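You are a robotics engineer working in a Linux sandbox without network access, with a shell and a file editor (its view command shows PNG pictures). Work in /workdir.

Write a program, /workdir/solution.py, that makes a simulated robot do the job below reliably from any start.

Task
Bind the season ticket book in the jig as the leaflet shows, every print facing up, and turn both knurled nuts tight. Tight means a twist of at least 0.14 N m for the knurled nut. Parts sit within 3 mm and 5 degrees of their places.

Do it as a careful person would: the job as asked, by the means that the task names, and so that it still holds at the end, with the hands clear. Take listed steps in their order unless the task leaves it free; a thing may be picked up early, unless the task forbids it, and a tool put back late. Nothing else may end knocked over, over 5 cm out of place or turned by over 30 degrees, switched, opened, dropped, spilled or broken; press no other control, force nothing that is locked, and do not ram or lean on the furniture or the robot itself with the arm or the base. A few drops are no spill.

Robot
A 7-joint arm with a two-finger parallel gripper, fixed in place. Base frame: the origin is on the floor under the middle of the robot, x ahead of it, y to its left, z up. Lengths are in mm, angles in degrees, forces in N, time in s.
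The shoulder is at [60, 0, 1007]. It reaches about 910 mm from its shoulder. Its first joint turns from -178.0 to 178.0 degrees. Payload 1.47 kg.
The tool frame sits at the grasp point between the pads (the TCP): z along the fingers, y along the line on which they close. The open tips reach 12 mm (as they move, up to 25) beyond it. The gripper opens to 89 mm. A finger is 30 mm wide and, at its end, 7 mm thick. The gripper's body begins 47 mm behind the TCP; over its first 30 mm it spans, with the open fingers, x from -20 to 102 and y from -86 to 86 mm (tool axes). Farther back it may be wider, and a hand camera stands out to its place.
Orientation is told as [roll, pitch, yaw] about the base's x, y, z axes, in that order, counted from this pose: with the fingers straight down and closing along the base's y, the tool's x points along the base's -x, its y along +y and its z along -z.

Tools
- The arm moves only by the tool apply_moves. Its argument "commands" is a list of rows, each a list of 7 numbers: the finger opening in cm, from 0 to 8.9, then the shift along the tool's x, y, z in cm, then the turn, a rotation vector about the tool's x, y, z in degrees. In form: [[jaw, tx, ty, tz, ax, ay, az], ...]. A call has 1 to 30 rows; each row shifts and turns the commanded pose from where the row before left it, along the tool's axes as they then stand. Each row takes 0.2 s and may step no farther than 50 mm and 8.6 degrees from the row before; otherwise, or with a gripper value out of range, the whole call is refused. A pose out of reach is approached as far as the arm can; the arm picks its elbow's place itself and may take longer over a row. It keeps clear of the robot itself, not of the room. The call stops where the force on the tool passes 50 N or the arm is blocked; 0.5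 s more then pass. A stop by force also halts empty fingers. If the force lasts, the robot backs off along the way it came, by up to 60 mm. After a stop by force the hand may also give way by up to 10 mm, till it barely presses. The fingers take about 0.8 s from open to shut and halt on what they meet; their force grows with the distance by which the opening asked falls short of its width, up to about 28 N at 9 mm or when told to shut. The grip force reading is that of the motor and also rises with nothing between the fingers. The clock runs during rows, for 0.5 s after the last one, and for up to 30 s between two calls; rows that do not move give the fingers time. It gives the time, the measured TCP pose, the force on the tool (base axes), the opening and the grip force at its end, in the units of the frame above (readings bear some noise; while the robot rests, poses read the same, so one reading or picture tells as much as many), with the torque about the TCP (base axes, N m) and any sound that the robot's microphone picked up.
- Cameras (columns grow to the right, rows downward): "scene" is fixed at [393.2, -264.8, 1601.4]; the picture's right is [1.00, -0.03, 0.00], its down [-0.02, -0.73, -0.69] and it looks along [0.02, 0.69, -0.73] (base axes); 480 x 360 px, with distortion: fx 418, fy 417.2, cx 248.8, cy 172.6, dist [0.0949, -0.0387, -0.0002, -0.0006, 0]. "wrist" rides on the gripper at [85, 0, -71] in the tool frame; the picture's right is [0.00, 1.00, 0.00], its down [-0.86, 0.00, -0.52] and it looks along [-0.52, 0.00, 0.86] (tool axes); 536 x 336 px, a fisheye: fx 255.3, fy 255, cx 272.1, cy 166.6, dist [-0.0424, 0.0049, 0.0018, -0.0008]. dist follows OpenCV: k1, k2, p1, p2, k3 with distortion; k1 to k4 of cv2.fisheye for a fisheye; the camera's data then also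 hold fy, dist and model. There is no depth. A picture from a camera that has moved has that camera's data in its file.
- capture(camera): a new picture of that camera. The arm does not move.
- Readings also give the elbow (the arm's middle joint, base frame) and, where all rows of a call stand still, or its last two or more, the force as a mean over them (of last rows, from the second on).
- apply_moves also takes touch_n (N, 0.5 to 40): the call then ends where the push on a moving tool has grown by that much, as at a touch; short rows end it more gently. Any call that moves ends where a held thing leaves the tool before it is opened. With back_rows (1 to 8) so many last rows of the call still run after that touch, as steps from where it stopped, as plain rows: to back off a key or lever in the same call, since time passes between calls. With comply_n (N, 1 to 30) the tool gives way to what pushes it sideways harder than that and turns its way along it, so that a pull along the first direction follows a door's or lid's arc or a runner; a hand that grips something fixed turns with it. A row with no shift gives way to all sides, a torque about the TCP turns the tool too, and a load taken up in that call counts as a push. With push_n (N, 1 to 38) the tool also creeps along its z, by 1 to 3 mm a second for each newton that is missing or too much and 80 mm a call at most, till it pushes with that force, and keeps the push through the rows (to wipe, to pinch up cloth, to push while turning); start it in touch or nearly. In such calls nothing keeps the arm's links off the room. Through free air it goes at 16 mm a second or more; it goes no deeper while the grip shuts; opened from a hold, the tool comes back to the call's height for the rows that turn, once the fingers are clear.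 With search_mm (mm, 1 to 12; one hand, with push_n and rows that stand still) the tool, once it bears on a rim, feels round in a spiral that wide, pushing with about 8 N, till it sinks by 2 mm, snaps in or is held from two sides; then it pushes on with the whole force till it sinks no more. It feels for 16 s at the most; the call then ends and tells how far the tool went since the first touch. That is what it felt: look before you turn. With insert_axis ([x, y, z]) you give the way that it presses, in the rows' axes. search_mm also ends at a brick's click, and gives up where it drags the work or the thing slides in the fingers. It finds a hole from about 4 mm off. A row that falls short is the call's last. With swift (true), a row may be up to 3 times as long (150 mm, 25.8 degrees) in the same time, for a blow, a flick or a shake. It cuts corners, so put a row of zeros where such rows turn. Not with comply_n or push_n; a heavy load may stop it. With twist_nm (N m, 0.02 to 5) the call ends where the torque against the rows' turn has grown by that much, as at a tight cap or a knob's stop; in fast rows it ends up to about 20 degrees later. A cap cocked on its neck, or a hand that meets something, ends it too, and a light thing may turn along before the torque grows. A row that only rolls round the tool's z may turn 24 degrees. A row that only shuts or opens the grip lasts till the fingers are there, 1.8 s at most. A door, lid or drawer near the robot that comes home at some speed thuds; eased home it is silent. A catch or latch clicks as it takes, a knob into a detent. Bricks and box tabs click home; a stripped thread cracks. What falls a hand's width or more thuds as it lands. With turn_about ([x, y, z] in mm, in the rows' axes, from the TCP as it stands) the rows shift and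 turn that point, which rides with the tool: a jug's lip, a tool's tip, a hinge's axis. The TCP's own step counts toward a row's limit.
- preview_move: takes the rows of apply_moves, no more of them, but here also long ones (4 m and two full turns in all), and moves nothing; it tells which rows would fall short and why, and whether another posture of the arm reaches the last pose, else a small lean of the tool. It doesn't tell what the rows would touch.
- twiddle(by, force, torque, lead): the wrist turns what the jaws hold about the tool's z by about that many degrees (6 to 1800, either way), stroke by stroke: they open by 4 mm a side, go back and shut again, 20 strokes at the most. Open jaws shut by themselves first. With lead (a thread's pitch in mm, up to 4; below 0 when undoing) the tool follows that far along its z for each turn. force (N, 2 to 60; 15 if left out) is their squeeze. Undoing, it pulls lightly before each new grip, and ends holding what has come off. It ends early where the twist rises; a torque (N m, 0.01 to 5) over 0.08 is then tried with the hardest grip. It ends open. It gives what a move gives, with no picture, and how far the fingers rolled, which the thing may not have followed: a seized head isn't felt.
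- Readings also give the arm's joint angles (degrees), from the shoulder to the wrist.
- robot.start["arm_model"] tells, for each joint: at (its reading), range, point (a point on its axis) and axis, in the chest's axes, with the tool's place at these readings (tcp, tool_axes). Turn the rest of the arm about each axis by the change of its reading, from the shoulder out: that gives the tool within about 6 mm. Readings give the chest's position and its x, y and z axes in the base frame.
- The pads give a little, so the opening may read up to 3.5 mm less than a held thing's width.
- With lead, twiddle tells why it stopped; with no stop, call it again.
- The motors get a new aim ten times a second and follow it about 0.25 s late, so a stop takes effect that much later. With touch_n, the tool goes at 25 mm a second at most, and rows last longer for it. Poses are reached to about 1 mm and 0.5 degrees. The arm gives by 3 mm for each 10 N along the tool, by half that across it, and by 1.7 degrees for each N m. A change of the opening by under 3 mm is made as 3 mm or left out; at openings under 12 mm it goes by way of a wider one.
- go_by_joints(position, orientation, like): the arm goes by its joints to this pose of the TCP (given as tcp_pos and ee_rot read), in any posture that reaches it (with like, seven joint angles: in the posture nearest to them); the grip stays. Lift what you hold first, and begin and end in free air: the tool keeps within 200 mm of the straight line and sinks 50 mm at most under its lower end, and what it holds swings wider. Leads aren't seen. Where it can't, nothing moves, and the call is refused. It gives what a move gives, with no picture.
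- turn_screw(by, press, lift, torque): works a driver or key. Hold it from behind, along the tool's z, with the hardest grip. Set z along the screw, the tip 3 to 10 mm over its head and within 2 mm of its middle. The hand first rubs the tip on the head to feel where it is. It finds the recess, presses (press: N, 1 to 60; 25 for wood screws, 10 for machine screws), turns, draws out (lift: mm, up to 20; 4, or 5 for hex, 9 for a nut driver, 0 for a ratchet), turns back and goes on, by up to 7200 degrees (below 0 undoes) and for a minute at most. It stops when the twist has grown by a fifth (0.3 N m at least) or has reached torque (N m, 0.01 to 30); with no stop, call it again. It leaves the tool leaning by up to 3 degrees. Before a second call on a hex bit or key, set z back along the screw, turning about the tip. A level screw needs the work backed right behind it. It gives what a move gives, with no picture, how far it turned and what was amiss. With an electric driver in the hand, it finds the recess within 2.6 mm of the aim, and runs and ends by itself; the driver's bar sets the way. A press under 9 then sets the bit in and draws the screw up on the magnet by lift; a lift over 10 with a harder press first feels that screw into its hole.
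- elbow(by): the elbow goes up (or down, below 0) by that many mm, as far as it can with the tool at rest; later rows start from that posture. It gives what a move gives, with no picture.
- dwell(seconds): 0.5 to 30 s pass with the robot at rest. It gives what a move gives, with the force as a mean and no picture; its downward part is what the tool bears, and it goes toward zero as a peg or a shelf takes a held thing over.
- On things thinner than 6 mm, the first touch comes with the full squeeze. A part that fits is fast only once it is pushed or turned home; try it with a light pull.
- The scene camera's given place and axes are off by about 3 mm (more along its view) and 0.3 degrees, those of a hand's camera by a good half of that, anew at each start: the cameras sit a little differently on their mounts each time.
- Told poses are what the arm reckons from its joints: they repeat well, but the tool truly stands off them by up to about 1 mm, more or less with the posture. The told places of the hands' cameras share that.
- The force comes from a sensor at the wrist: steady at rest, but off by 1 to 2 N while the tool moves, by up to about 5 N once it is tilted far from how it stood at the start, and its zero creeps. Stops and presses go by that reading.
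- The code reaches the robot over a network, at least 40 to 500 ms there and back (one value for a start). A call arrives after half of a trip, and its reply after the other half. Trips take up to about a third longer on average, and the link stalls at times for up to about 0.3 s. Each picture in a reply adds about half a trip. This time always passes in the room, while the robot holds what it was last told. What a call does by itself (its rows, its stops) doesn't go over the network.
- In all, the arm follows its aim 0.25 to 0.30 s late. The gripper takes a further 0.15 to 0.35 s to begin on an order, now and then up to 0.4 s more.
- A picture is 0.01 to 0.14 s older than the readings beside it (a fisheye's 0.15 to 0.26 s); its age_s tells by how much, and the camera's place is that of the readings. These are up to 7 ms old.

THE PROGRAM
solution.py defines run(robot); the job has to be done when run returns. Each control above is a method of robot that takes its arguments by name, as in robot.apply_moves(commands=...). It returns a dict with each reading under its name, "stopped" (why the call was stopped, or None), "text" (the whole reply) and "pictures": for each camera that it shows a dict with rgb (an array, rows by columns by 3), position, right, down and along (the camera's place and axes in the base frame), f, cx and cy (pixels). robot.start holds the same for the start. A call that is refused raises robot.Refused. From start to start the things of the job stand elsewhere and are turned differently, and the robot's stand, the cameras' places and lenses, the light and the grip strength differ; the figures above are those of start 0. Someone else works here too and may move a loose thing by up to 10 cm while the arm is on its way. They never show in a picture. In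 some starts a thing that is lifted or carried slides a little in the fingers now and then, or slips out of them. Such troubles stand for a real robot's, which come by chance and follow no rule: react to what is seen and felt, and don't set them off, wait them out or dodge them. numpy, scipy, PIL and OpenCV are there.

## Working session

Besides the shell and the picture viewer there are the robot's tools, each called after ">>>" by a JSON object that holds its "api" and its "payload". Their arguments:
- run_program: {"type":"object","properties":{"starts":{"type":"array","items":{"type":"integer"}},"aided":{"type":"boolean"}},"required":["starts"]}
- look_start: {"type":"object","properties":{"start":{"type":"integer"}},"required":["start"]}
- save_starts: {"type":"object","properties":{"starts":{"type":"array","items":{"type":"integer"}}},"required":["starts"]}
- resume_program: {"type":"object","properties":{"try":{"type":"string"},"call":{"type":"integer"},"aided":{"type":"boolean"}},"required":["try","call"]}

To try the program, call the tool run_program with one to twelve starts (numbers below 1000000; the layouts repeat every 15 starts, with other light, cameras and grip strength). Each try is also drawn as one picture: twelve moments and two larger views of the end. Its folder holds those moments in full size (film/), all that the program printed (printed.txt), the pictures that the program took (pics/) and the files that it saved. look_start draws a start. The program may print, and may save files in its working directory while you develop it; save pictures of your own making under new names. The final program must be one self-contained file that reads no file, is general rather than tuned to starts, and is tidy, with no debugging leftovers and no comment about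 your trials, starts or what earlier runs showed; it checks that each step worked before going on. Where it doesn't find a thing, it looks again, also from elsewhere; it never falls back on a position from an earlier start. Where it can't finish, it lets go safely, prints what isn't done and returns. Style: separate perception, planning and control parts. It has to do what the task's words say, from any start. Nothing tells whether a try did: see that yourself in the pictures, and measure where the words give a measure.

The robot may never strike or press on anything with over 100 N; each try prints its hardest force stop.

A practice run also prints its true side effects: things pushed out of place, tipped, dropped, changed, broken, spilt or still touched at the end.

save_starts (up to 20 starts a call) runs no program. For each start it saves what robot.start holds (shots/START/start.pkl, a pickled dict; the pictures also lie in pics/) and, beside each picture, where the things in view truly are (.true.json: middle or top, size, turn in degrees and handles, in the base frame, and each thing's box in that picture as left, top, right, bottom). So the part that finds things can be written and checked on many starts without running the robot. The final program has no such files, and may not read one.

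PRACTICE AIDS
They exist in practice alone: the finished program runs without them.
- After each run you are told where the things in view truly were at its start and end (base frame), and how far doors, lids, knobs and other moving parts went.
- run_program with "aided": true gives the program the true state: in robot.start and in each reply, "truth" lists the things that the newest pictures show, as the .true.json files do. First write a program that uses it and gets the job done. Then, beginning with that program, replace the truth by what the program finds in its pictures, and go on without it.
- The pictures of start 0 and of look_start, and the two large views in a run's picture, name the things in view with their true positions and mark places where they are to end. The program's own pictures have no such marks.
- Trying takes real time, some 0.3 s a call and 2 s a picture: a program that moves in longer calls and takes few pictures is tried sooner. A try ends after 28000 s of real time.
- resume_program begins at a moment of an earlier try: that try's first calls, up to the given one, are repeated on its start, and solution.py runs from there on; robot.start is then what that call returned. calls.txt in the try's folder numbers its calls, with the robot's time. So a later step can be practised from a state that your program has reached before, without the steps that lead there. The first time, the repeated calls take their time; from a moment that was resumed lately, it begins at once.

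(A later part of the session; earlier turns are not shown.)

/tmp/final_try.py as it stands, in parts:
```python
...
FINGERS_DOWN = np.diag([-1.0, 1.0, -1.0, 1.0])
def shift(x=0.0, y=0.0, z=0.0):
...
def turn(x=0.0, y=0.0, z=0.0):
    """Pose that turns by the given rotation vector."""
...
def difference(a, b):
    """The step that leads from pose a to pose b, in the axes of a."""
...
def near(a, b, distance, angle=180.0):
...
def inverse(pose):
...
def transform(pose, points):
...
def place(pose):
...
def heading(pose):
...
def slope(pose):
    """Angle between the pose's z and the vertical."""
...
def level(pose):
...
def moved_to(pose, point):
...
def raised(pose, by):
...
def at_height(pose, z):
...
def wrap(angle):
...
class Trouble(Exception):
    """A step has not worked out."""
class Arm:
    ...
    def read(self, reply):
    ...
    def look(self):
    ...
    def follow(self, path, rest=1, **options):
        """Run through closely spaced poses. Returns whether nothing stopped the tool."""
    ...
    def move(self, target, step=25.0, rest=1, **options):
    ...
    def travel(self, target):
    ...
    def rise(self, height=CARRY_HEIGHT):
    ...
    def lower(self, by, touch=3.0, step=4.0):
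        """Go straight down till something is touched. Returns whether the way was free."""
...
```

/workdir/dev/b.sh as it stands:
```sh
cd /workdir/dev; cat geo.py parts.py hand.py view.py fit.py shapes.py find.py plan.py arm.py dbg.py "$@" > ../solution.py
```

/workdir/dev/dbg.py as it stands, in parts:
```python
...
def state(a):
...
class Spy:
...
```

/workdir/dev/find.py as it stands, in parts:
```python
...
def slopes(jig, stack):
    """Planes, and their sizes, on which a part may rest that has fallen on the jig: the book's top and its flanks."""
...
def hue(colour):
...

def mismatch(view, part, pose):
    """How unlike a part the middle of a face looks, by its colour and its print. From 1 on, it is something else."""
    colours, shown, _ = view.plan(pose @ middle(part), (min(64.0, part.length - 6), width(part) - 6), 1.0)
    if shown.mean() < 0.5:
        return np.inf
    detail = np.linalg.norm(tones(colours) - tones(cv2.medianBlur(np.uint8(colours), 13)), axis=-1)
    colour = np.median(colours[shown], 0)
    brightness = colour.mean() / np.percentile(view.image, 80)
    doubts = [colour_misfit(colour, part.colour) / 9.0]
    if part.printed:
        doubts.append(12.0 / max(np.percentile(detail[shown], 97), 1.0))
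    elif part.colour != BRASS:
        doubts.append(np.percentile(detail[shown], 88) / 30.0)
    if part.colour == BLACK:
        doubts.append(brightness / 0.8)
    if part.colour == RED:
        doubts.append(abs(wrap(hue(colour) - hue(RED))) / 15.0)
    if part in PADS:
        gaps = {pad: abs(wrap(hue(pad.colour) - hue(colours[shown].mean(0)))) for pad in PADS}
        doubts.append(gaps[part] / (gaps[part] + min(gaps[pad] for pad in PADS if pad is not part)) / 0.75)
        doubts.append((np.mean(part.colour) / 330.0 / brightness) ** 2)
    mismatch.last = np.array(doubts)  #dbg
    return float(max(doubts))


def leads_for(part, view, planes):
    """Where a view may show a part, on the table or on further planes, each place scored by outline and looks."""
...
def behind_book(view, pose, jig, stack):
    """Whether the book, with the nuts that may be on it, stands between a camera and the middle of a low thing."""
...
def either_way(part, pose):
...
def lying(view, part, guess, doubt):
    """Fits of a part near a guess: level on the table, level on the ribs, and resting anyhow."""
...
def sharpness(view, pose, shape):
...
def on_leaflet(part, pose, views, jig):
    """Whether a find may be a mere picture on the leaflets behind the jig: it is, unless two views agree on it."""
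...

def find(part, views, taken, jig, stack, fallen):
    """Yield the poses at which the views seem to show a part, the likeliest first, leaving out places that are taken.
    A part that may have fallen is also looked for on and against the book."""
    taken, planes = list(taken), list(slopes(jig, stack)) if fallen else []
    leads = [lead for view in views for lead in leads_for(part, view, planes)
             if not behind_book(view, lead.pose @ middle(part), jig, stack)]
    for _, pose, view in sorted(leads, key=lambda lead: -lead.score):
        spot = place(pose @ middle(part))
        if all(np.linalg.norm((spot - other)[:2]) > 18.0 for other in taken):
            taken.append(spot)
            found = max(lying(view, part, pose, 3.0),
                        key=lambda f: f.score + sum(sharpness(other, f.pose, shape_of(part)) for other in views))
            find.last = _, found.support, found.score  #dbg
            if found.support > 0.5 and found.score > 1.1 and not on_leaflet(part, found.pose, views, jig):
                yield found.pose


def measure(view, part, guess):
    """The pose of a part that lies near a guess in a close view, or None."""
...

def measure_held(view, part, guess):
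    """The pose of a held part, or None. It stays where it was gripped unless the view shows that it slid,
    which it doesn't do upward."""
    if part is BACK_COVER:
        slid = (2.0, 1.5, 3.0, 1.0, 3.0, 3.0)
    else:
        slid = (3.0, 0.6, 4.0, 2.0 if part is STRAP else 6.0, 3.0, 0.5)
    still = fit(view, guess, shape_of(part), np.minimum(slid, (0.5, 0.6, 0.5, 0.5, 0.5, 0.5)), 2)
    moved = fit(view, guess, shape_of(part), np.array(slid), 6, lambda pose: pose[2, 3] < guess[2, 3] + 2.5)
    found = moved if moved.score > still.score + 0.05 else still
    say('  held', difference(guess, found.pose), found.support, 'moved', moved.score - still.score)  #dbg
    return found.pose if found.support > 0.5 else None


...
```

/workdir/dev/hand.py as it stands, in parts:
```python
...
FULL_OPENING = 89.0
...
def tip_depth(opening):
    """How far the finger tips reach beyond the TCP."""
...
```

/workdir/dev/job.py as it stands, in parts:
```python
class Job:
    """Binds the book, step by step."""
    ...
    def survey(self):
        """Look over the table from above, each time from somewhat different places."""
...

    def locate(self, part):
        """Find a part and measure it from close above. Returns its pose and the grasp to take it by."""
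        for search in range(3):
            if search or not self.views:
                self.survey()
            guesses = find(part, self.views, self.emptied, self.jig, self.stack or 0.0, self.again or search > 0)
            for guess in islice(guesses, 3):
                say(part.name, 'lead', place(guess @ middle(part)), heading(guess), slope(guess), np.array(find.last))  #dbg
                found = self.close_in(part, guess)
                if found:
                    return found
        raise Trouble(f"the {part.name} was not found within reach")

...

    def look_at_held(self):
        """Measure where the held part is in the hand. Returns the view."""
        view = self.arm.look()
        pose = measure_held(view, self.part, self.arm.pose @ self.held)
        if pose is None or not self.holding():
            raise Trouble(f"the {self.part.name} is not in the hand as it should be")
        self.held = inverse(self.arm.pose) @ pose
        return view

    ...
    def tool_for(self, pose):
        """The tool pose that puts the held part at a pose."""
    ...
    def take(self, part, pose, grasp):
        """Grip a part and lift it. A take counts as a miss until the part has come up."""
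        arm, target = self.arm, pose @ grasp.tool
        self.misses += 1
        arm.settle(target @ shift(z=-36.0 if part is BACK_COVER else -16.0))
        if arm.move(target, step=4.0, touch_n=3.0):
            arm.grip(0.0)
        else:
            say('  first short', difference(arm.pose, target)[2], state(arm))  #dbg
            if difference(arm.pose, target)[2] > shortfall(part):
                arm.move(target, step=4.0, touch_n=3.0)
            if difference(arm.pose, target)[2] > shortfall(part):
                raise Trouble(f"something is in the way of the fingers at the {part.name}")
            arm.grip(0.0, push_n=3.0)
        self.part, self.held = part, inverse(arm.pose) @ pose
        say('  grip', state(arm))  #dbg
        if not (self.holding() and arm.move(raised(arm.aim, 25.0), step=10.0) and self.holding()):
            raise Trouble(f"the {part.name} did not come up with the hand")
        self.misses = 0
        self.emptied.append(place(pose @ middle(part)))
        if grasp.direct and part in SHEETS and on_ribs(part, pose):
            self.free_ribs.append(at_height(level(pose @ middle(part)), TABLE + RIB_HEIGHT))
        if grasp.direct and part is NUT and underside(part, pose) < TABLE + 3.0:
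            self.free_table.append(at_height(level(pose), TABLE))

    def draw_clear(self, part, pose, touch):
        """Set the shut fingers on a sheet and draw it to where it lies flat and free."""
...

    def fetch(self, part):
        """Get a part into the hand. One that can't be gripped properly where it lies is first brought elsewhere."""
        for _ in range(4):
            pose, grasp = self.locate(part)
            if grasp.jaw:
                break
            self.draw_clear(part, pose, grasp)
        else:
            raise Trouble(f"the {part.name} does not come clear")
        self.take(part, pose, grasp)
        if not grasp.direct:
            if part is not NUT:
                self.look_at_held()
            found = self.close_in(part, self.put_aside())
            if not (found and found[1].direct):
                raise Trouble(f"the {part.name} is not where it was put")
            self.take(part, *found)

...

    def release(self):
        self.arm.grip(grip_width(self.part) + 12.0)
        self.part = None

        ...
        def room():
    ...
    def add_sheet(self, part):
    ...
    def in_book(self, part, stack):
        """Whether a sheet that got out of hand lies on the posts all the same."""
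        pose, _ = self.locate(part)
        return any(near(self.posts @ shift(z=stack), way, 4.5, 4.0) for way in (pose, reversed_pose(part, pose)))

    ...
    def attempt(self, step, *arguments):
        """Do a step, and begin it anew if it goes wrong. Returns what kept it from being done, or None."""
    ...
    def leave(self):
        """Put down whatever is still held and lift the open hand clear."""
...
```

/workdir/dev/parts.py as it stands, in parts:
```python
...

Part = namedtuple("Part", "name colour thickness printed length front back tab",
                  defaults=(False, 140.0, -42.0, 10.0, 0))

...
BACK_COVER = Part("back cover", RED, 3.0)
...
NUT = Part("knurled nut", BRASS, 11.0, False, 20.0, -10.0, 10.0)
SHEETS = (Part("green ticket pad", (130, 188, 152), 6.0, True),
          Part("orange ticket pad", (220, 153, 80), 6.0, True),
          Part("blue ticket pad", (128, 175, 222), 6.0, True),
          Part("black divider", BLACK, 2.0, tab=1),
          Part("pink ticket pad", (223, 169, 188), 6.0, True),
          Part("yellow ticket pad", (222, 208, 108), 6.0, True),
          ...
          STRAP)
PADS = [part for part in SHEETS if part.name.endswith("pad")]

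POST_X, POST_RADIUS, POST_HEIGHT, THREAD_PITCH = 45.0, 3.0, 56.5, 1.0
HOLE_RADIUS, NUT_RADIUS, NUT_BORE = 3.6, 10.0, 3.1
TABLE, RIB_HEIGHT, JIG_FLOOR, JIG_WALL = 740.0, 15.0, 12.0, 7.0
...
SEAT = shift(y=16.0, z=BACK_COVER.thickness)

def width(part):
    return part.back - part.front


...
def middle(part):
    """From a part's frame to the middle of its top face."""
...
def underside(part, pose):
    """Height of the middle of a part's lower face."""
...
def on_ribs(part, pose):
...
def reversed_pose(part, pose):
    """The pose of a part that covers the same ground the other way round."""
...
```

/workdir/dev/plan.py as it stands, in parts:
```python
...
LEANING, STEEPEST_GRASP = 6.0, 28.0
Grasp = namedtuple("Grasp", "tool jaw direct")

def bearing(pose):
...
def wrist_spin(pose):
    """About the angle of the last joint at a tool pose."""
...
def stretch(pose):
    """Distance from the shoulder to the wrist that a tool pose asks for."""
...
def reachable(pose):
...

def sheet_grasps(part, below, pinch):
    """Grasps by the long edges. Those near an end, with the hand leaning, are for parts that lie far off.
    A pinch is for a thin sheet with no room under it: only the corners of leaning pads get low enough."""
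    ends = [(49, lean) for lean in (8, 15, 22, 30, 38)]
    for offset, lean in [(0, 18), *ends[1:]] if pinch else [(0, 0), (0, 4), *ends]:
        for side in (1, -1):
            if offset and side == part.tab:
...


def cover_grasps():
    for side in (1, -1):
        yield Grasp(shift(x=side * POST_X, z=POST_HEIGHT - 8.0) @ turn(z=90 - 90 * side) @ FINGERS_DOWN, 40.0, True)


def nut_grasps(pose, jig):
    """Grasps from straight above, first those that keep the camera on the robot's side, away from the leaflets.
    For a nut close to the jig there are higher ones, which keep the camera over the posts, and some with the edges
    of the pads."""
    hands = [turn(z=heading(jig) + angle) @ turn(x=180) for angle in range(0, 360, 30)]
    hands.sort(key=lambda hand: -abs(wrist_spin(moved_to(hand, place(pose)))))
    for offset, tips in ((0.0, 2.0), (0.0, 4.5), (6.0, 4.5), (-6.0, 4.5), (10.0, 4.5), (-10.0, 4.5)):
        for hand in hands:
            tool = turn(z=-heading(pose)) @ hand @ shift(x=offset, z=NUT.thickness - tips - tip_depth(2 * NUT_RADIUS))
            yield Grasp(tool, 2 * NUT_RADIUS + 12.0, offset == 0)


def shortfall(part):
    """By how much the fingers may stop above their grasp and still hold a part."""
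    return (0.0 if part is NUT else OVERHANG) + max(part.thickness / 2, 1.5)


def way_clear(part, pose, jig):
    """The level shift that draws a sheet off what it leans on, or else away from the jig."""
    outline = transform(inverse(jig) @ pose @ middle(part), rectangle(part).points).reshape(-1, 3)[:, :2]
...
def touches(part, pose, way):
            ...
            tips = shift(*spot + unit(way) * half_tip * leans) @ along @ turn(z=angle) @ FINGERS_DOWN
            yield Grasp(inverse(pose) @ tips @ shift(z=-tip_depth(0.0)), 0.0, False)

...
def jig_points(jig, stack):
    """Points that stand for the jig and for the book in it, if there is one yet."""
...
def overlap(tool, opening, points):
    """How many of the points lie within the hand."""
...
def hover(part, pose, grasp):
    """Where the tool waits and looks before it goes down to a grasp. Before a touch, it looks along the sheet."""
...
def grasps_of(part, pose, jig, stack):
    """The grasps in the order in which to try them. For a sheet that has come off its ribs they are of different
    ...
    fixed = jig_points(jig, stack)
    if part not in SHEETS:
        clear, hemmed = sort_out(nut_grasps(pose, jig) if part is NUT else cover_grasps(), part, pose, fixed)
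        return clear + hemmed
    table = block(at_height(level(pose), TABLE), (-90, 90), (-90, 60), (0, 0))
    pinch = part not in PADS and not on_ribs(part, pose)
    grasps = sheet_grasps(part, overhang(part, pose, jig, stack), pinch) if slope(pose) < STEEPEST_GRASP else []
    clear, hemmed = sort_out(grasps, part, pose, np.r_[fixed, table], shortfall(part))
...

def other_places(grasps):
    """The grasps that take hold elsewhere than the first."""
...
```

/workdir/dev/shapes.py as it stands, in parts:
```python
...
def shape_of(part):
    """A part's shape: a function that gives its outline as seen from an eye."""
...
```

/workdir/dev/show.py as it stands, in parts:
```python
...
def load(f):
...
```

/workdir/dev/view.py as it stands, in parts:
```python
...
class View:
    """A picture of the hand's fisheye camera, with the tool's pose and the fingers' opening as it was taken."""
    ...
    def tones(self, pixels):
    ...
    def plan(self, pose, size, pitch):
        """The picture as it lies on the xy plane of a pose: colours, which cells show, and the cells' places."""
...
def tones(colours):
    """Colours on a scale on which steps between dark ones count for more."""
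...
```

```bash
cd /workdir; cp -r dev /tmp/dev_046; python3 - <<'E'
def edit(p,pairs):
    s=open(p).read()
    for a,b in pairs:
        if isinstance(a,tuple): a=s[s.index(a[0]):s.index(a[1])]
        assert s.count(a)==1,(p,a,s.count(a))
        s=s.replace(a,b)
    open(p,'w').write(s)
edit('dev/parts.py',[
('''"name colour thickness printed length front back tab",
                  defaults=(False, 140.0, -42.0, 10.0, 0))''','''"name colour thickness printed length front back tab face_up",
                  defaults=(False, 140.0, -42.0, 10.0, 0, True))'''),
('PADS = [part for part in SHEETS if part.name.endswith("pad")]','PAD_COLOURS = [part.colour for part in SHEETS if part.name.endswith("pad")]'),
('''def width(part):''','''def both_sides(part):
    """A part, and what it looks like when it lies on its print, if it has one."""
    return [part, part._replace(printed=False, tab=-part.tab, face_up=False)] if part.printed or part.tab else [part]


def width(part):'''),
])
edit('dev/find.py',[
('def mismatch(view, part, pose):','def mismatch(view, part, pose, faintest_print=12.0):'),
('doubts.append(12.0 / max(','doubts.append(faintest_print / max('),
(('    if part in PADS:','        doubts.append((np.mean(part.colour)'),'''    if part.colour in PAD_COLOURS:
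        gaps = {pad: abs(wrap(hue(pad) - hue(colours[shown].mean(0)))) for pad in PAD_COLOURS}
        gap = gaps.pop(part.colour)
        doubts.append(gap / (gap + min(gaps.values())) / 0.75)
'''),
])
s=open('dev/find.py').read(); print(s[s.index('def find(part'):s.index('def measure_held')])
edit('dev/plan.py',[
('Grasp = namedtuple("Grasp", "tool jaw direct")','''TURNING_LEAN, HINGE = 50.0, 61.0

# A grasp's use: to fit the part, to put it aside for a better grasp, to turn it over, or to draw it along.
Grasp = namedtuple("Grasp", "tool jaw use")'''),
(('def sheet_grasps','def cover_grasps'),'''def edge_grasp(part, side, offset, lean, tips, use):
    """A grasp by the long edges, towards one end, with the middle of the finger tips at a height over the underside."""
    hand = turn(z=90 - 90 * side) @ FINGERS_DOWN @ turn(y=lean) @ shift(z=-tip_depth(width(part) - 2))
    return Grasp(middle(part) @ shift(x=side * offset, z=tips - part.thickness) @ hand, width(part) + 12.0, use)


def sheet_grasps(part, below, pinch):
    """Grasps in the middle and, for parts that lie far off, near an end with the hand leaning.
    A pinch is for a thin sheet with no room under it: only the corners of leaning pads get low enough."""
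    ends = [(49, lean) for lean in (8, 15, 22, 30, 38)]
    for offset, lean in [(0, 18), *ends[1:]] if pinch else [(0, 0), (0, 4), *ends]:
        tips = (15.0 if pinch else 7.5) * np.sin(np.radians(lean)) - below
        for side in (1, -1):
            if not (offset and side == part.tab):
                yield edge_grasp(part, side, offset, lean, tips, "fit" if lean < 5 and part.face_up else "aside")


def turning_path(part, pose, tool):
    """Tool poses that turn a sheet end over end. They begin with the sheet standing on its free end, past the
    upright, and lay it down on its old place while it pivots between the pads."""
    centre = moved_to(level(tool @ FINGERS_DOWN), place(pose @ middle(part) @ shift(z=-part.thickness / 2)))
    grip, arm = inverse(centre @ shift(x=HINGE)) @ tool, HINGE + part.length / 2
    return [centre @ shift(x=part.length / 2) @ turn(y=angle) @ shift(x=-arm) @ turn(y=15.0 - TURNING_LEAN - 2 * angle)
            @ grip for angle in np.linspace(72.0, 15.0, 13)]


def turning_grasps(part, pose, obstacles):
    """The grasps by which a sheet on the ribs can be turned over."""
    grasps = [edge_grasp(part, side, 50.0, TURNING_LEAN, 3.5, "turn") for side in (1, -1) if side != part.tab]
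    return [grasp for grasp in grasps if on_ribs(part, pose)
            and all(reachable(tool) and not overlap(tool, grasp.jaw, obstacles)
                    for tool in [pose @ grasp.tool, *turning_path(part, pose, pose @ grasp.tool)])]


'''),
('FINGERS_DOWN, 40.0, True)','FINGERS_DOWN, 40.0, "fit")'),
(('def nut_grasps','def shortfall'),'''def nut_grasps(pose, jig):
    """Grasps from above, first those that keep the camera on the robot's side, away from the leaflets.
    For a nut close to the jig there are higher ones, which keep the camera over the posts, and some with the edges
    of the pads. For one that lies far off, the hand leans."""
    hands = [turn(z=heading(jig) + angle) @ turn(x=180) for angle in range(0, 360, 30)]
    hands.sort(key=lambda hand: -abs(wrist_spin(moved_to(hand, place(pose)))))
    kinds = [(0, 2.0, 0), *((offset, 4.5, 0) for offset in (0, 6, -6, 10, -10)), (0, 4.5, 6), (0, 5.5, 12)]
    for offset, tips, lean in kinds:
        outward = turn(z=bearing(pose) - heading(pose)) @ turn(y=-lean) @ turn(z=-bearing(pose))
        for hand in hands:
            tool = shift(z=tips - NUT.thickness) @ outward @ hand @ shift(x=offset, z=-tip_depth(2 * NUT_RADIUS))
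            yield Grasp(tool, 2 * NUT_RADIUS + 12.0, "aside" if offset or lean else "fit")


def on_post(pose, jig):
    return any(np.linalg.norm(difference(jig @ SEAT @ shift(x=x), pose)[:2]) < 12.0 for x in (-POST_X, POST_X))


'''),
('-tip_depth(0.0)), 0.0, False)','-tip_depth(0.0)), 0.0, "draw")'),
('''    if part not in SHEETS:
''','''    if part is NUT and on_post(pose, jig):
        return []
    if part in (NUT, BACK_COVER):
'''),
('''        return clear + hemmed
''','''        return clear + hemmed
    if not part.face_up and (turning := turning_grasps(part, pose, fixed)):
        return turning
'''),
('pinch = part not in PADS and','pinch = part.colour not in PAD_COLOURS and'),
('''def other_places''','''def resting_poses(part, places, jig, stack):
    """Poses in which to put a part aside: on the first free place, or else in front of the jig. A sheet that lies on
    its print goes where there is room to turn it over."""
    angles = range(0, 360, 45 if part is NUT else 180)
    poses = [spot @ turn(z=angle) @ shift(z=part.thickness) @ inverse(middle(part))
             for spot in places or [at_height(jig @ shift(y=-110.0), TABLE)] for angle in angles]
    roomy = [pose for pose in poses if not part.face_up and turning_grasps(part, pose, jig_points(jig, stack))]
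    return roomy or poses[:len(angles)]


def other_places'''),
])
edit('dev/job.py',[
(('    def locate(self','    def look_at_held'),'''    def sides(self, part):
        """A part may lie on either side once a step has gone wrong."""
        return both_sides(part) if self.again else [part]

    def locate(self, part):
        """Find a part and measure it from close above. Returns the side that shows, its pose and a grasp."""
        for search in range(3):
            if search or not self.views:
                self.survey()
            for side in self.sides(part):
                guesses = find(side, self.views, self.emptied, self.jig, self.stack or 0.0, self.again or search > 0)
                for guess in islice(guesses, 3):
                    say(part.name, side.face_up, 'lead', place(guess @ middle(part)), heading(guess), slope(guess), np.array(find.last))  #dbg
                    found = self.close_in(part, side, guess)
                    if found:
                        return found
        raise Trouble(f"the {part.name} was not found within reach")

    def close_in(self, part, side, guess):
        """Hover over a part until two views agree on how it lies. Returns its side, its pose and a grasp, or None."""
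        D.tag = part.name.split()[0]  #dbg
        for _ in range(4):
            grasps = grasps_of(side, guess, self.jig, self.stack)
            if not grasps:
                return None
            grasp = grasps[self.misses % len(grasps)]
            self.arm.jaw = grasp.jaw or FULL_OPENING
            self.arm.travel(hover(side, guess, grasp))
            seen, pose = measure(self.arm.look(), self.sides(part), guess)
            say('  close', grasp.use, seen and (seen.face_up, place(pose @ middle(part)), slope(pose)), state(self.arm))  #dbg
            if pose is None or (part is NUT and on_post(pose, self.jig)):
                return None
            if seen == side and near(guess, pose, 8.0, 8.0):
                return side, pose, grasp
            side, guess = seen, pose
        return None

'''),
('if grasp.direct and part in SHEETS','if grasp.use == "fit" and part in SHEETS'),
('if grasp.direct and part is NUT','if grasp.use == "fit" and part is NUT'),
(('    def fetch(self','    def release(self'),'''    def turn_over(self, pose):
        """Turn the held sheet end over end, and lay it back on the place that it was taken from."""
        arm = self.arm
        path = turning_path(self.part, pose, self.tool_for(pose))
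        arm.rise(path[0][2, 3] + 25.0)
        if not arm.move(raised(path[0], 25.0), rest=2):
            raise Trouble(f"the {self.part.name} could not be turned over")
        say('  turned', difference(raised(path[0], 25.0), arm.pose), state(arm))  #dbg
        arm.lower(45.0)
        say('  stands', difference(path[0], arm.pose), state(arm))  #dbg
        arm.follow([raised(tool, arm.aim[2, 3] - path[0][2, 3]) for tool in path], touch_n=20.0)
        say('  laid', difference(path[-1], arm.pose), state(arm))  #dbg
        self.release()

    def fetch(self, part):
        """Get a part into the hand. One that can't be gripped properly where it lies is first brought elsewhere,
        and one that lies on its print is turned over."""
        found = self.locate(part)
        for _ in range(7):
            side, pose, grasp = found
            if grasp.use == "draw":
                self.draw_clear(side, pose, grasp)
                found = self.locate(part)
                continue
            self.take(side, pose, grasp)
            if grasp.use == "fit":
                return
            if grasp.use == "turn":
                self.turn_over(pose)
                found = self.close_in(part, part, pose)
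            else:
                if part is not NUT:
                    self.look_at_held()
                found = self.close_in(part, side, self.put_aside())
            if not found:
                raise Trouble(f"the {part.name} is not where it was put")
        raise Trouble(f"the {part.name} does not come clear")

    def put_aside(self):
        """Lay the held part down where there is room. Returns its pose there."""
        arm, part = self.arm, self.part
        poses = resting_poses(part, self.free_table if part is NUT else self.free_ribs, self.jig, self.stack)
        pose = min(poses, key=lambda p: (not reachable(self.tool_for(p)),
                                         abs(wrist_spin(self.tool_for(p)) - wrist_spin(arm.pose))))
        arm.travel(self.tool_for(raised(pose, 20.0)))
        arm.lower(22.0)
        say('  put aside', difference(pose, self.arm.pose @ self.held), state(self.arm))  #dbg
        self.release()
        return pose

'''),
('''        pose, _ = self.locate(part)
        return any(near(self.posts @ shift(z=stack), way, 4.5, 4.0) for way in (pose, reversed_pose(part, pose)))''',
'''        side, pose, _ = self.locate(part)
        return side.face_up and any(near(self.posts @ shift(z=stack), way, 4.5, 4.0) for way in either_way(part, pose)
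                                    + [reversed_pose(part, pose)])'''),
])
E
sed -n '/def in_book/,/# The nuts/p' dev/job.py; cat dev/chaos.py | head -50
```

```text
def find(part, views, taken, jig, stack, fallen):
    """Yield the poses at which the views seem to show a part, the likeliest first, leaving out places that are taken.
    A part that may have fallen is also looked for on and against the book."""
    taken, planes = list(taken), list(slopes(jig, stack)) if fallen else []
    leads = [lead for view in views for lead in leads_for(part, view, planes)
             if not behind_book(view, lead.pose @ middle(part), jig, stack)]
    for _, pose, view in sorted(leads, key=lambda lead: -lead.score):
        spot = place(pose @ middle(part))
        if all(np.linalg.norm((spot - other)[:2]) > 18.0 for other in taken):
            taken.append(spot)
            found = max(lying(view, part, pose, 3.0),
                        key=lambda f: f.score + sum(sharpness(other, f.pose, shape_of(part)) for other in views))
            find.last = _, found.support, found.score  #dbg
            if found.support > 0.5 and found.score > 1.1 and not on_leaflet(part, found.pose, views, jig):
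                yield found.pose


def measure(view, part, guess):
    """The pose of a part that lies near a guess in a close view, or None."""
    found = max(lying(view, part, guess, 4.0), key=lambda f: f.score)
    say('  measure', difference(guess, found.pose), found.support, found.score, 'mis', mismatch(view, part, found.pose))  #dbg
    return found.pose if found.support > 0.5 and found.score > 1.1 and mismatch(view, part, found.pose) < 1.0 else None



    def in_book(self, part, stack):
        """Whether a sheet that got out of hand lies on the posts all the same."""
        side, pose, _ = self.locate(part)
        return side.face_up and any(near(self.posts @ shift(z=stack), way, 4.5, 4.0) for way in either_way(part, pose)
                                    + [reversed_pose(part, pose)])

    # The nuts

def tell(job,name):
    for t in (D.truth['things'] if isinstance(D.truth,dict) else D.truth or []):
        if t['name']==name: say('   TRUTH',name,transform(inverse(job.jig),t['centre']),'yaw',wrap(t['yaw']-heading(job.jig)),'tilt',t.get('tilt'))
def chaos(robot,DROPS,tighten=False,prepare=None):
    robot=Spy(robot)
    if prepare: robot.start['pictures']['scene']=robot.capture(camera='scene')['pictures']['scene']
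    job=Job(robot); arm=job.arm; first=prepare(job) if prepare else 0
    fetch=job.fetch; todo=list(DROPS); survey=job.survey; cur=[None]
    def fetch2(part):
        fetch(part); cur[0]=part
        for d in todo:
            if part.name.startswith(d[0]):
                todo.remove(d); _,x,y,yaw,z=d
                P=job.jig@SEAT@shift(x,y)@turn(z=yaw)
                T=job.tool_for(P)
                if not reachable(at_height(T,855)): T=job.tool_for(P@turn(z=180))
                arm.travel(at_height(T,855) if z is None else raised(T,POST_HEIGHT+part.thickness+z))
                arm.grip(grip_width(part)+10); say('DROP',d)
                raise Trouble('dropped')
    def survey2():
        survey()
        if cur[0]: tell(job,cur[0].name)
    job.fetch=fetch2; job.survey=survey2
    if not tighten:
        job.add_nut=lambda x: job.start_nut(x)
    global ATTEMPTS
    ATTEMPTS=4
    for name,step,*a in job.steps()[first:]:
        r=job.attempt(step,*a); say('STEP',name,r)
        if r:
            print('FAILED',name,r)
            break
    job.leave()
```

```bash
cd /workdir; python3 - <<'E'
def edit(p,pairs):
    s=open(p).read()
    for a,b in pairs:
        if isinstance(a,tuple): a=s[s.index(a[0]):s.index(a[1])]
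        assert s.count(a)==1,(p,a,s.count(a))
        s=s.replace(a,b)
    open(p,'w').write(s)
edit('dev/job.py',[
(('        return side.face_up and any(near','    # The nuts'),'''        ways = (pose, reversed_pose(part, pose))
        return side.face_up and any(near(self.posts @ shift(z=stack), way, 4.5, 4.0) for way in ways)

'''),
])
edit('dev/find.py',[
(('def find(part','def measure_held'),'''def elsewhere(part, pose, spots):
    return all(np.linalg.norm((place(pose @ middle(part)) - spot)[:2]) > 18.0 for spot in spots)


def find(part, views, taken, jig, stack, fallen):
    """Yield the poses at which the views seem to show a part, the likeliest first, leaving out places that are taken.
    A part that may have fallen is also looked for on and against the book."""
    taken, tried, planes = list(taken), [], list(slopes(jig, stack)) if fallen else []
    leads = [lead for view in views for lead in leads_for(part, view, planes)
             if not behind_book(view, lead.pose @ middle(part), jig, stack)]
    for _, pose, view in sorted(leads, key=lambda lead: -lead.score):
        if elsewhere(part, pose, taken + tried):
            tried.append(place(pose @ middle(part)))
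            found = max(lying(view, part, pose, 3.0),
                        key=lambda f: f.score + sum(sharpness(other, f.pose, shape_of(part)) for other in views))
            find.last = _, found.support, found.score  #dbg
            if convincing(found) and elsewhere(part, found.pose, taken) and not on_leaflet(part, found.pose, views, jig):
                taken.append(place(found.pose @ middle(part)))
                yield found.pose


def convincing(found):
    return found.support > 0.5 and found.score > 1.1


def measure(view, sides, guess):
    """Which of a part's sides a close view shows near a guess, and in what pose. None for both if it shows none."""
    fits = [(side, max(lying(view, side, guess, 4.0), key=lambda f: f.score)) for side in sides]
    for side, found in fits: say('  measure', side.face_up, difference(guess, found.pose), found.support, found.score, 'mis', mismatch(view, side, found.pose, 40.0))  #dbg
    fits = [(side, found) for side, found in fits if convincing(found) and mismatch(view, side, found.pose, 40.0) < 1.0]
    if not fits:
        return None, None
    side, found = max(fits, key=lambda entry: (entry[0].printed, entry[1].score))
    return side, found.pose


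'''),
])
E
python3 dev/final.py; cat > /tmp/t1.py <<'E'
import sys; sys.path.insert(0,'/workdir/dev')
from rp import *
import pickle
jig=shift(467,467.5,752)@turn(z=-45)
for part,stack in ((SHEETS[8],42.),(SHEETS[3],18.),(SHEETS[7],40.),(SHEETS[0],0.)):
  back=both_sides(part)[1]
  for xy in ((577,305),(105,648),(515,245),(223,526),(758,245)):
    for yaw in (-46,134):
        pose=shift(*xy,755+part.thickness)@turn(z=yaw)@inverse(middle(part))
        print(part.name[:5],xy,yaw,[g.use for g in grasps_of(back,pose,jig,stack)],end=' | ')
    print()
part=SHEETS[8]; pose=shift(577,305,758)@turn(z=-46)@inverse(middle(part)); g=turning_grasps(part,pose,jig_points(jig,42.))[0]
M=inverse(pose@middle(part)); T=pose@g.tool; print('tool',place(M@T),slope(T),stretch(T),wrist_spin(T))
for t in turning_path(part,pose,T)[::3]: print(place(M@t),round(slope(t)),round(stretch(t)),round(wrist_spin(t)),'B if rigid',transform(M@t@inverse(T)@pose@middle(part),[[-70,0,0],[70,0,0]]).ravel())
p=shift(519,569,751); j=shift(503,432,752)@turn(z=-45)
for g in grasps_of(NUT,p,j,48.)[:4]: print(g.use,place(g.tool),slope(g.tool),wrist_spin(p@g.tool),stretch(p@g.tool))
for g in grasps_of(NUT,shift(360,437,751)@turn(z=33),j,48.)[:2]: print(g.use,place(g.tool),slope(g.tool),heading(turn(z=33)@g.tool))
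print(grasps_of(NUT,shift(479.8,479,812),j,48.))
for run in ('043_start85','043_start86','043_start87','042_start82','042_start83','043_start89'):
  for part in (SHEETS[3],SHEETS[7]):
    d=pickle.load(open(sorted(glob.glob(f'/workdir/runs/{run}/*_{part.name.split()[0]}.pkl'))[0],'rb')); v=View(d['pic'],d['tool'],d['mount'],d['opening'])
    L=sorted(leads_for(part,v,[]),key=lambda l:-l.score)
    print(run,part.name,[round(max(f.score for f in lying(v,s,L[0].pose,4.0)),2) for s in both_sides(part)])
E
time python3 /tmp/t1.py; grep -n "go_by" runs/046_start102/calls.txt | head -5; sed -n 255,275p runs/046_start102/calls.txt | tr '\n' ';'
```

```text
unused ['_', '__init__', 'run']
undefined []
long [685] lines 1480
front (577, 305) -46 ['turn'] | front (577, 305) 134 ['turn'] | 
front (105, 648) -46 ['aside', 'aside', 'aside', 'aside', 'aside', 'aside', 'aside', 'aside'] | front (105, 648) 134 ['aside', 'aside', 'aside', 'aside', 'aside', 'aside', 'aside', 'aside'] | 
front (515, 245) -46 ['turn', 'turn'] | front (515, 245) 134 ['turn', 'turn'] | 
front (223, 526) -46 ['turn'] | front (223, 526) 134 ['turn'] | 
front (758, 245) -46 ['aside', 'aside'] | front (758, 245) 134 ['aside', 'aside'] | 
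black (577, 305) -46 ['turn'] | black (577, 305) 134 ['aside', 'aside', 'aside', 'aside', 'aside', 'aside', 'aside'] | 
black (105, 648) -46 ['aside', 'aside', 'aside', 'aside', 'aside', 'aside', 'aside'] | black (105, 648) 134 ['aside', 'aside', 'aside'] | 
black (515, 245) -46 ['turn'] | black (515, 245) 134 ['turn'] | 
black (223, 526) -46 ['turn'] | black (223, 526) 134 ['aside', 'aside', 'aside', 'aside', 'aside', 'aside', 'aside'] | 
black (758, 245) -46 [] | black (758, 245) 134 ['aside', 'aside'] | 
white (577, 305) -46 ['aside', 'aside', 'aside', 'aside', 'aside', 'aside', 'aside'] | white (577, 305) 134 ['turn'] | 
white (105, 648) -46 ['aside', 'aside', 'aside'] | white (105, 648) 134 ['aside', 'aside', 'aside', 'aside', 'aside', 'aside', 'aside'] | 
white (515, 245) -46 ['turn'] | white (515, 245) 134 ['turn'] | 
white (223, 526) -46 ['aside', 'aside', 'aside', 'aside', 'aside', 'aside', 'aside'] | white (223, 526) 134 ['turn'] | 
white (758, 245) -46 ['aside', 'aside'] | white (758, 245) 134 [] | 
green (577, 305) -46 ['turn'] | green (577, 305) 134 ['turn'] | 
green (105, 648) -46 ['aside', 'aside', 'aside', 'aside', 'aside', 'aside', 'aside', 'aside'] | green (105, 648) 134 ['aside', 'aside', 'aside', 'aside', 'aside', 'aside', 'aside', 'aside'] | 
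green (515, 245) -46 ['turn', 'turn'] | green (515, 245) 134 ['turn', 'turn'] | 
green (223, 526) -46 ['turn'] | green (223, 526) 134 ['turn'] | 
green (758, 245) -46 ['aside', 'aside'] | green (758, 245) 134 ['aside', 'aside'] | 
tool [67.49  0.   15.18] 50.00000000000001 639.3196543550866 -109.54424531554662
[ 11.67   0.   124.42] 57 511 -105 B if rigid [ 66.39  -0.    -2.63  25.45  -0.   131.26]
[-16.87   0.   114.97] 43 512 -102 B if rigid [  4.88  -0.   -21.63  -1.83  -0.   118.21]
[-40.07   0.    98.36] 28 512 -100 B if rigid [-52.61  -0.   -39.4  -24.7   -0.    97.79]
[-56.5   0.   75.6] 14 512 -98 B if rigid [-102.56    0.    -54.83  -41.74    0.     71.27]
[-65.14   0.    48.1 ] 0 515 -97 B if rigid [-141.89   -0.    -66.98  -51.9    -0.     40.26]
aside [-1.65 -2.05 18.56] 6.000000000000086 -143.74239616052262 627.0191455789112
aside [-1.65 -2.05 18.56] 6.000000000000086 -113.77603304655614 627.0191455789111
aside [-1.65 -2.05 18.56] 6.000000000000086 96.07442423047758 627.0191455789113
aside [-1.65 -2.05 18.56] 6.000000000000086 -83.92557576952242 627.0191455789111
fit [-0.  -0.  16.2] 0.0 -165.0
fit [ 0.  -0.  16.2] 0.0 -75.00000000000003
[]
043_start85 black divider [np.float64(1.53), np.float64(1.51)]
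043_start85 white divider [np.float64(1.75), np.float64(1.57)]
043_start86 black divider [np.float64(1.58), np.float64(1.45)]
043_start86 white divider [np.float64(1.81), np.float64(1.6)]
043_start87 black divider [np.float64(1.53), np.float64(1.52)]
043_start87 white divider [np.float64(1.81), np.float64(1.57)]
042_start82 black divider [np.float64(1.49), np.float64(1.42)]
042_start82 white divider [np.float64(1.76), np.float64(1.57)]
042_start83 black divider [np.float64(1.52), np.float64(1.43)]
042_start83 white divider [np.float64(1.79), np.float64(1.6)]
043_start89 black divider [np.float64(1.41), np.float64(1.42)]
043_start89 white divider [np.float64(1.77), np.float64(1.53)]
1:1 2.8 s go_by_joints
95:95 213.6 s go_by_joints
278:278 591.9 s go_by_joints
303:303 664.2 s go_by_joints
334:334 727.1 s go_by_joints
255 545.9 s apply_moves;256 547.0 s apply_moves;257 548.0 s apply_moves;258 549.1 s apply_moves;259 551.2 s apply_moves;260 552.7 s apply_moves;261 554.1 s apply_moves;262 556.6 s apply_moves;263 559.5 s apply_moves;264 561.2 s apply_moves;265 568.1 s apply_moves;266 568.3 s capture;267 570.9 s apply_moves;268 572.0 s apply_moves;269 573.1 s apply_moves;270 574.1 s apply_moves;271 575.8 s apply_moves;272 577.8 s apply_moves;273 579.3 s apply_moves;274 582.7 s apply_moves;275 584.4 s apply_moves;real	0m26.529s
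user	0m26.589s
sys	0m0.116s
```

```bash
cd /workdir; cat > /tmp/t2.py <<'E'
import sys; sys.path.insert(0,'/workdir/dev')
from rp import *
import pickle
rows=[]
for run in ('043_start85','043_start86','043_start87','042_start82','042_start83','043_start89'):
  row=[]
  for part in (SHEETS[3],SHEETS[7]):
    d=pickle.load(open(sorted(glob.glob(f'/workdir/runs/{run}/*_{part.name.split()[0]}.pkl'))[0],'rb')); v=View(d['pic'],d['tool'],d['mount'],d['opening'])
    L=sorted(leads_for(part,v,[]),key=lambda l:-l.score)
    f=max(lying(v,part,L[0].pose,4.0),key=lambda f:f.score)
    out=[]
    for s in (1,-1):
        c,sh,_=v.plan(f.pose@shift(s*part.tab*47,part.front-3.0),(26,4),0.5); t=tones(cv2.GaussianBlur(c,(0,0),1.0))
        det=np.linalg.norm(t-tones(cv2.medianBlur(np.uint8(c),15)),axis=-1)
        out+=[sh.mean(),np.percentile(det,80)]
    print(run,part.name,np.array(out))
    c,sh,_=v.plan(f.pose@middle(part),(170,80),0.5); row.append(np.uint8(c*(0.5+0.5*sh[...,None]))[::-1,:,::-1])
  rows+=row
cv2.imwrite('v/a.png',np.vstack([np.hstack(rows[i:i+4]) for i in range(0,12,4)]))
E
python3 /tmp/t2.py
```

```text
043_start85 black divider [ 1.   55.86  1.    5.96]
043_start85 white divider [ 1.   54.28  1.   10.57]
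043_start86 black divider [ 1.   48.76  1.    6.11]
043_start86 white divider [ 1.   61.4   1.    9.21]
043_start87 black divider [ 1.   50.89  1.    5.19]
043_start87 white divider [ 1.   57.04  1.    7.98]
042_start82 black divider [ 1.   32.82  1.    4.39]
042_start82 white divider [ 1.   34.    1.   13.49]
042_start83 black divider [ 1.   46.36  1.    5.42]
042_start83 white divider [ 1.   52.97  1.   16.67]
043_start89 black divider [ 1.   36.27  1.    4.79]
043_start89 white divider [ 0.94 37.27  1.   19.9 ]
```

View /workdir/v/a.png

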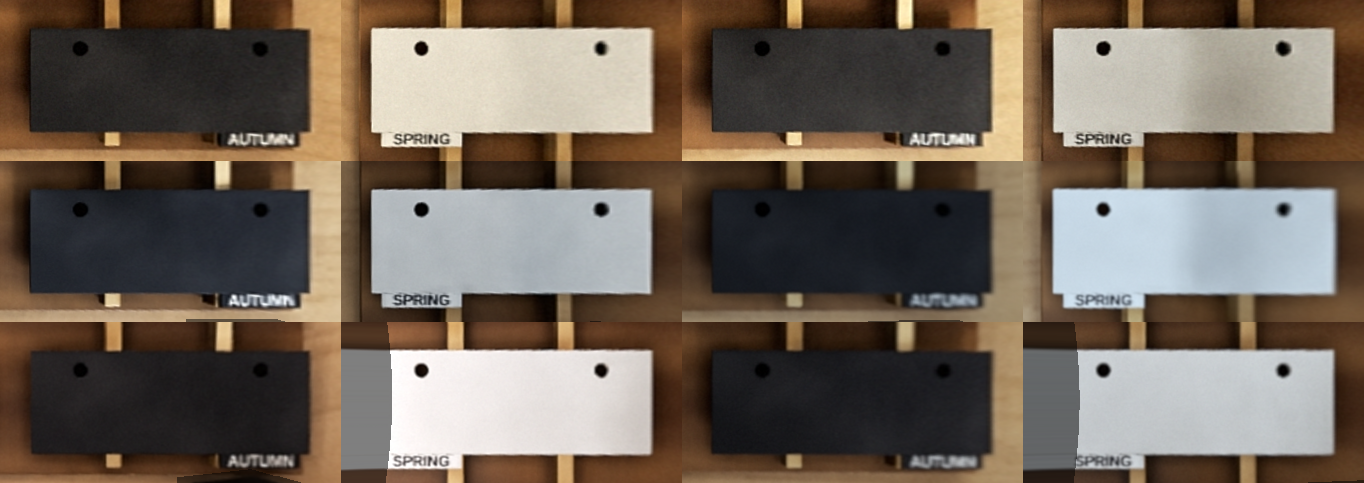

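```bash
cd /workdir; python3 - <<'E'
def edit(p,pairs):
    s=open(p).read()
    for a,b in pairs:
        if isinstance(a,tuple): a=s[s.index(a[0]):s.index(a[1])]
        assert s.count(a)==1,(p,a,s.count(a))
        s=s.replace(a,b)
    open(p,'w').write(s)
edit('dev/find.py',[
('''def measure(view, sides''','''def label_seen(view, part, pose):
    """How clearly a divider's tab shows its label, from -1 to 1. It is 0 if no label is to be expected."""
    colours, shown, _ = view.plan(pose @ shift(47.0 * part.tab, part.front - 3.0), (26.0, 4.0), 0.5)
    if not (part.tab and part.face_up and shown.mean() > 0.8):
        return 0.0
    detail = tones(cv2.GaussianBlur(colours, (0, 0), 1.0)) - tones(cv2.medianBlur(np.uint8(colours), 15))
    return float(np.clip((np.percentile(np.linalg.norm(detail, axis=-1), 80) - 22.0) / 15.0, -1.0, 1.0))


def measure(view, sides'''),
('''    fits = [(side, found) for side, found in fits if convincing(found) and mismatch(view, side, found.pose, 40.0) < 1.0]
    if not fits:
        return None, None
    side, found = max(fits, key=lambda entry: (entry[0].printed, entry[1].score))
    return side, found.pose
''','''    rated = [(found.score + side.printed + 0.15 * label_seen(view, side, found.pose), side, found.pose)
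             for side, found in fits if convincing(found) and mismatch(view, side, found.pose, 40.0) < 1.0]
    return max(rated, key=lambda entry: entry[0], default=(0.0, None, None))[1:]
'''),
('''            if convincing(found) and elsewhere(part, found.pose, taken) and not on_leaflet(part, found.pose, views, jig):
''','''            new = convincing(found) and elsewhere(part, found.pose, taken)
            if new and not on_leaflet(part, found.pose, views, jig):
'''),
])
edit('dev/plan.py',[
('TURNING_LEAN, HINGE = 50.0, 61.0','HINGE = 60.0'),
('''    return [centre @ shift(x=part.length / 2) @ turn(y=angle) @ shift(x=-arm) @ turn(y=15.0 - TURNING_LEAN - 2 * angle)
            @ grip for angle in np.linspace(72.0, 15.0, 13)]''','''    return [centre @ shift(x=part.length / 2) @ turn(y=angle) @ shift(x=-lever) @ turn(y=-35.0 - 2 * angle) @ grip
            for angle in np.linspace(72.0, 15.0, 13)]'''),
('grip, arm = inverse','grip, lever = inverse'),
('''    grasps = [edge_grasp(part, side, 50.0, TURNING_LEAN, 3.5, "turn") for side in (1, -1) if side != part.tab]
''','''    grasps = [edge_grasp(part, side, 50.0, lean, 15.0 * np.sin(np.radians(lean)) - 8.0, "turn")
              for lean in (50, 42, 34) for side in (1, -1) if side != part.tab]
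'''),
])
E
cat > /tmp/t3.py <<'E'
import sys; sys.path.insert(0,'/workdir/dev')
from rp import *
for n in range(15):
    T={}
    for f in glob.glob(f'/workdir/shots/{n}/pics/*.true.json')+glob.glob(f'/workdir/shots/{n+15}/pics/*.true.json'):
        j=json.load(open(f))
        for t in (j['things'] if isinstance(j,dict) else j): T.setdefault(t['name'],t)
    g=T.get('green ticket pad')
    if not g: print(n,'none'); continue
    jig=shift(2000,0,752); part=both_sides(SHEETS[3])[1]; out=[]
    for yaw in (0,180):
        pose=shift(*g['centre'][:2],757)@turn(z=g['yaw']+yaw)@inverse(middle(part))
        out.append([round(slope(x.tool)) for x in turning_grasps(part,pose,jig_points(jig,18.))])
    print(n,g['centre'],out)
E
python3 dev/final.py; python3 /tmp/t3.py
cat > dev/r102.py <<'E'
def run(robot):
    robot=Spy(robot)
    robot.start['pictures']['scene']=robot.capture(camera='scene')['pictures']['scene']
    job=Job(robot); arm=job.arm; arm.jaw=arm.opening
    arm.mount=shift(-2.71,-0.03,1.72)@arm.mount
    job.jig=shift(467,467.5,752)@turn(z=-45); job.posts=job.jig@SEAT; job.stack=42.0; job.touch_bias=0.2; job.surveys=1
    job.free_ribs=[shift(x,y,755)@turn(z=-46) for x,y in ((577,305),(105,648),(515,245),(223,526))]
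    first=[True]
    def step():
        if first.pop() if first else False: raise Trouble('dropped')
        job.add_sheet(SHEETS[8])
    global ATTEMPTS
    ATTEMPTS=3
    print(job.attempt(step))
    job.leave()
E
sh dev/b.sh job.py r102.py
```

```text
unused ['_', '__init__', 'run']
undefined []
long [] lines 1489
0 [532.0, 367.0, 758.0] [[50, 42, 34], [50, 42, 34]]
1 [530.0, 242.0, 758.0] [[50, 42, 34], [50, 42, 34]]
2 [493.0, -219.0, 758.0] [[50, 42, 34], [50, 42, 34]]
3 [508.0, 186.0, 758.0] [[50, 42, 34], [50, 42, 34]]
4 [535.0, 324.0, 758.0] [[50, 42, 34], [50, 42, 34]]
5 [555.0, 272.0, 758.0] [[50, 42, 34], [50, 42, 34]]
6 [552.0, 279.0, 758.0] [[50, 42, 34], [50, 42, 34]]
7 [503.0, 193.0, 758.0] [[50, 42, 34], [50, 42, 34]]
8 [549.0, 334.0, 758.0] [[50, 42, 34], [50, 42, 34]]
9 [543.0, 283.0, 758.0] [[50, 42, 34], [50, 42, 34]]
10 [622.0, 215.0, 758.0] [[], []]
11 [505.0, 243.0, 758.0] [[50, 42, 34], [50, 42, 34]]
12 [577.0, 305.0, 758.0] [[50, 42, 34], [50, 42, 34]]
13 [543.0, 271.0, 758.0] [[50, 42, 34], [50, 42, 34]]
14 [565.0, 337.0, 758.0] [[42, 34], [50, 42, 34]]
```

>>> {"api": "resume_program", "payload": {"try": "046_start102", "call": 276, "aided": false}}

```text
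start 102: the program ran to its end; ended at 827 s after 103 calls; force stops 0; side effects: none; picture: runs/047_start102/film.png
truly, at the start (base frame, mm): back cover middle [389.0, 415.0, 777.0], turned 17.0 degrees; green ticket pad middle [577.0, 305.0, 758.0], turned -46.0 degrees; orange ticket pad middle [105.0, 648.0, 758.0], turned -46.0 degrees; blue ticket pad middle [758.0, 245.0, 758.0], turned -46.0 degrees; black divider middle [631.0, 121.0, 756.0], turned -46.0 degrees; pink ticket pad middle [230.0, 769.0, 758.0], turned -46.0 degrees; yellow ticket pad middle [515.0, 245.0, 758.0], turned -46.0 degrees; purple ticket pad middle [223.0, 526.0, 758.0], turned -46.0 degrees; white divider middle [165.0, 706.0, 756.0], turned -46.0 degrees; front cover middle [696.0, 184.0, 756.0], turned -46.0 degrees; binding strap middle [348.0, 647.0, 756.0], turned -46.0 degrees; knurled nut middle [374.0, 348.0, 745.0], turned -70.0 degrees; knurled nut middle [460.0, 562.0, 745.0], turned 30.0 degrees; ribbed board middle [227.0, 647.0, 747.0], turned -46.0 degrees
truly, at the end (base frame, mm): back cover middle [467.0, 468.0, 782.0], turned -45.0 degrees; green ticket pad middle [467.0, 468.0, 759.0], turned -45.0 degrees; orange ticket pad middle [467.0, 468.0, 765.0], turned -45.0 degrees; blue ticket pad middle [467.0, 468.0, 771.0], turned -45.0 degrees; black divider middle [465.0, 465.0, 775.0], turned -45.0 degrees; pink ticket pad middle [467.0, 468.0, 778.0], turned -45.0 degrees; yellow ticket pad middle [467.0, 468.0, 784.0], turned -45.0 degrees; purple ticket pad middle [467.0, 468.0, 790.0], turned -45.0 degrees; white divider middle [464.0, 466.0, 794.0], turned -45.0 degrees; front cover middle [467.0, 467.0, 797.0], turned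 -44.0 degrees; binding strap middle [348.0, 647.0, 756.0], turned -46.0 degrees; knurled nut middle [374.0, 348.0, 745.0], turned -70.0 degrees; knurled nut middle [460.0, 562.0, 745.0], turned 30.0 degrees; ticket book leaflet middle [450.0, 793.0, 873.0], turned -43.0 degrees; box leaflet middle [786.0, 468.0, 873.0], turned 135.0 degrees; ribbed board middle [636.0, 245.0, 747.0], turned -46.0 degrees
truly, parts that move: teal box right front ear turns from 90 (shut) to 0 (open) degrees: -0 at the start, -0 to -0 on the way, -0 at the end
Setback: dropped.
None
```

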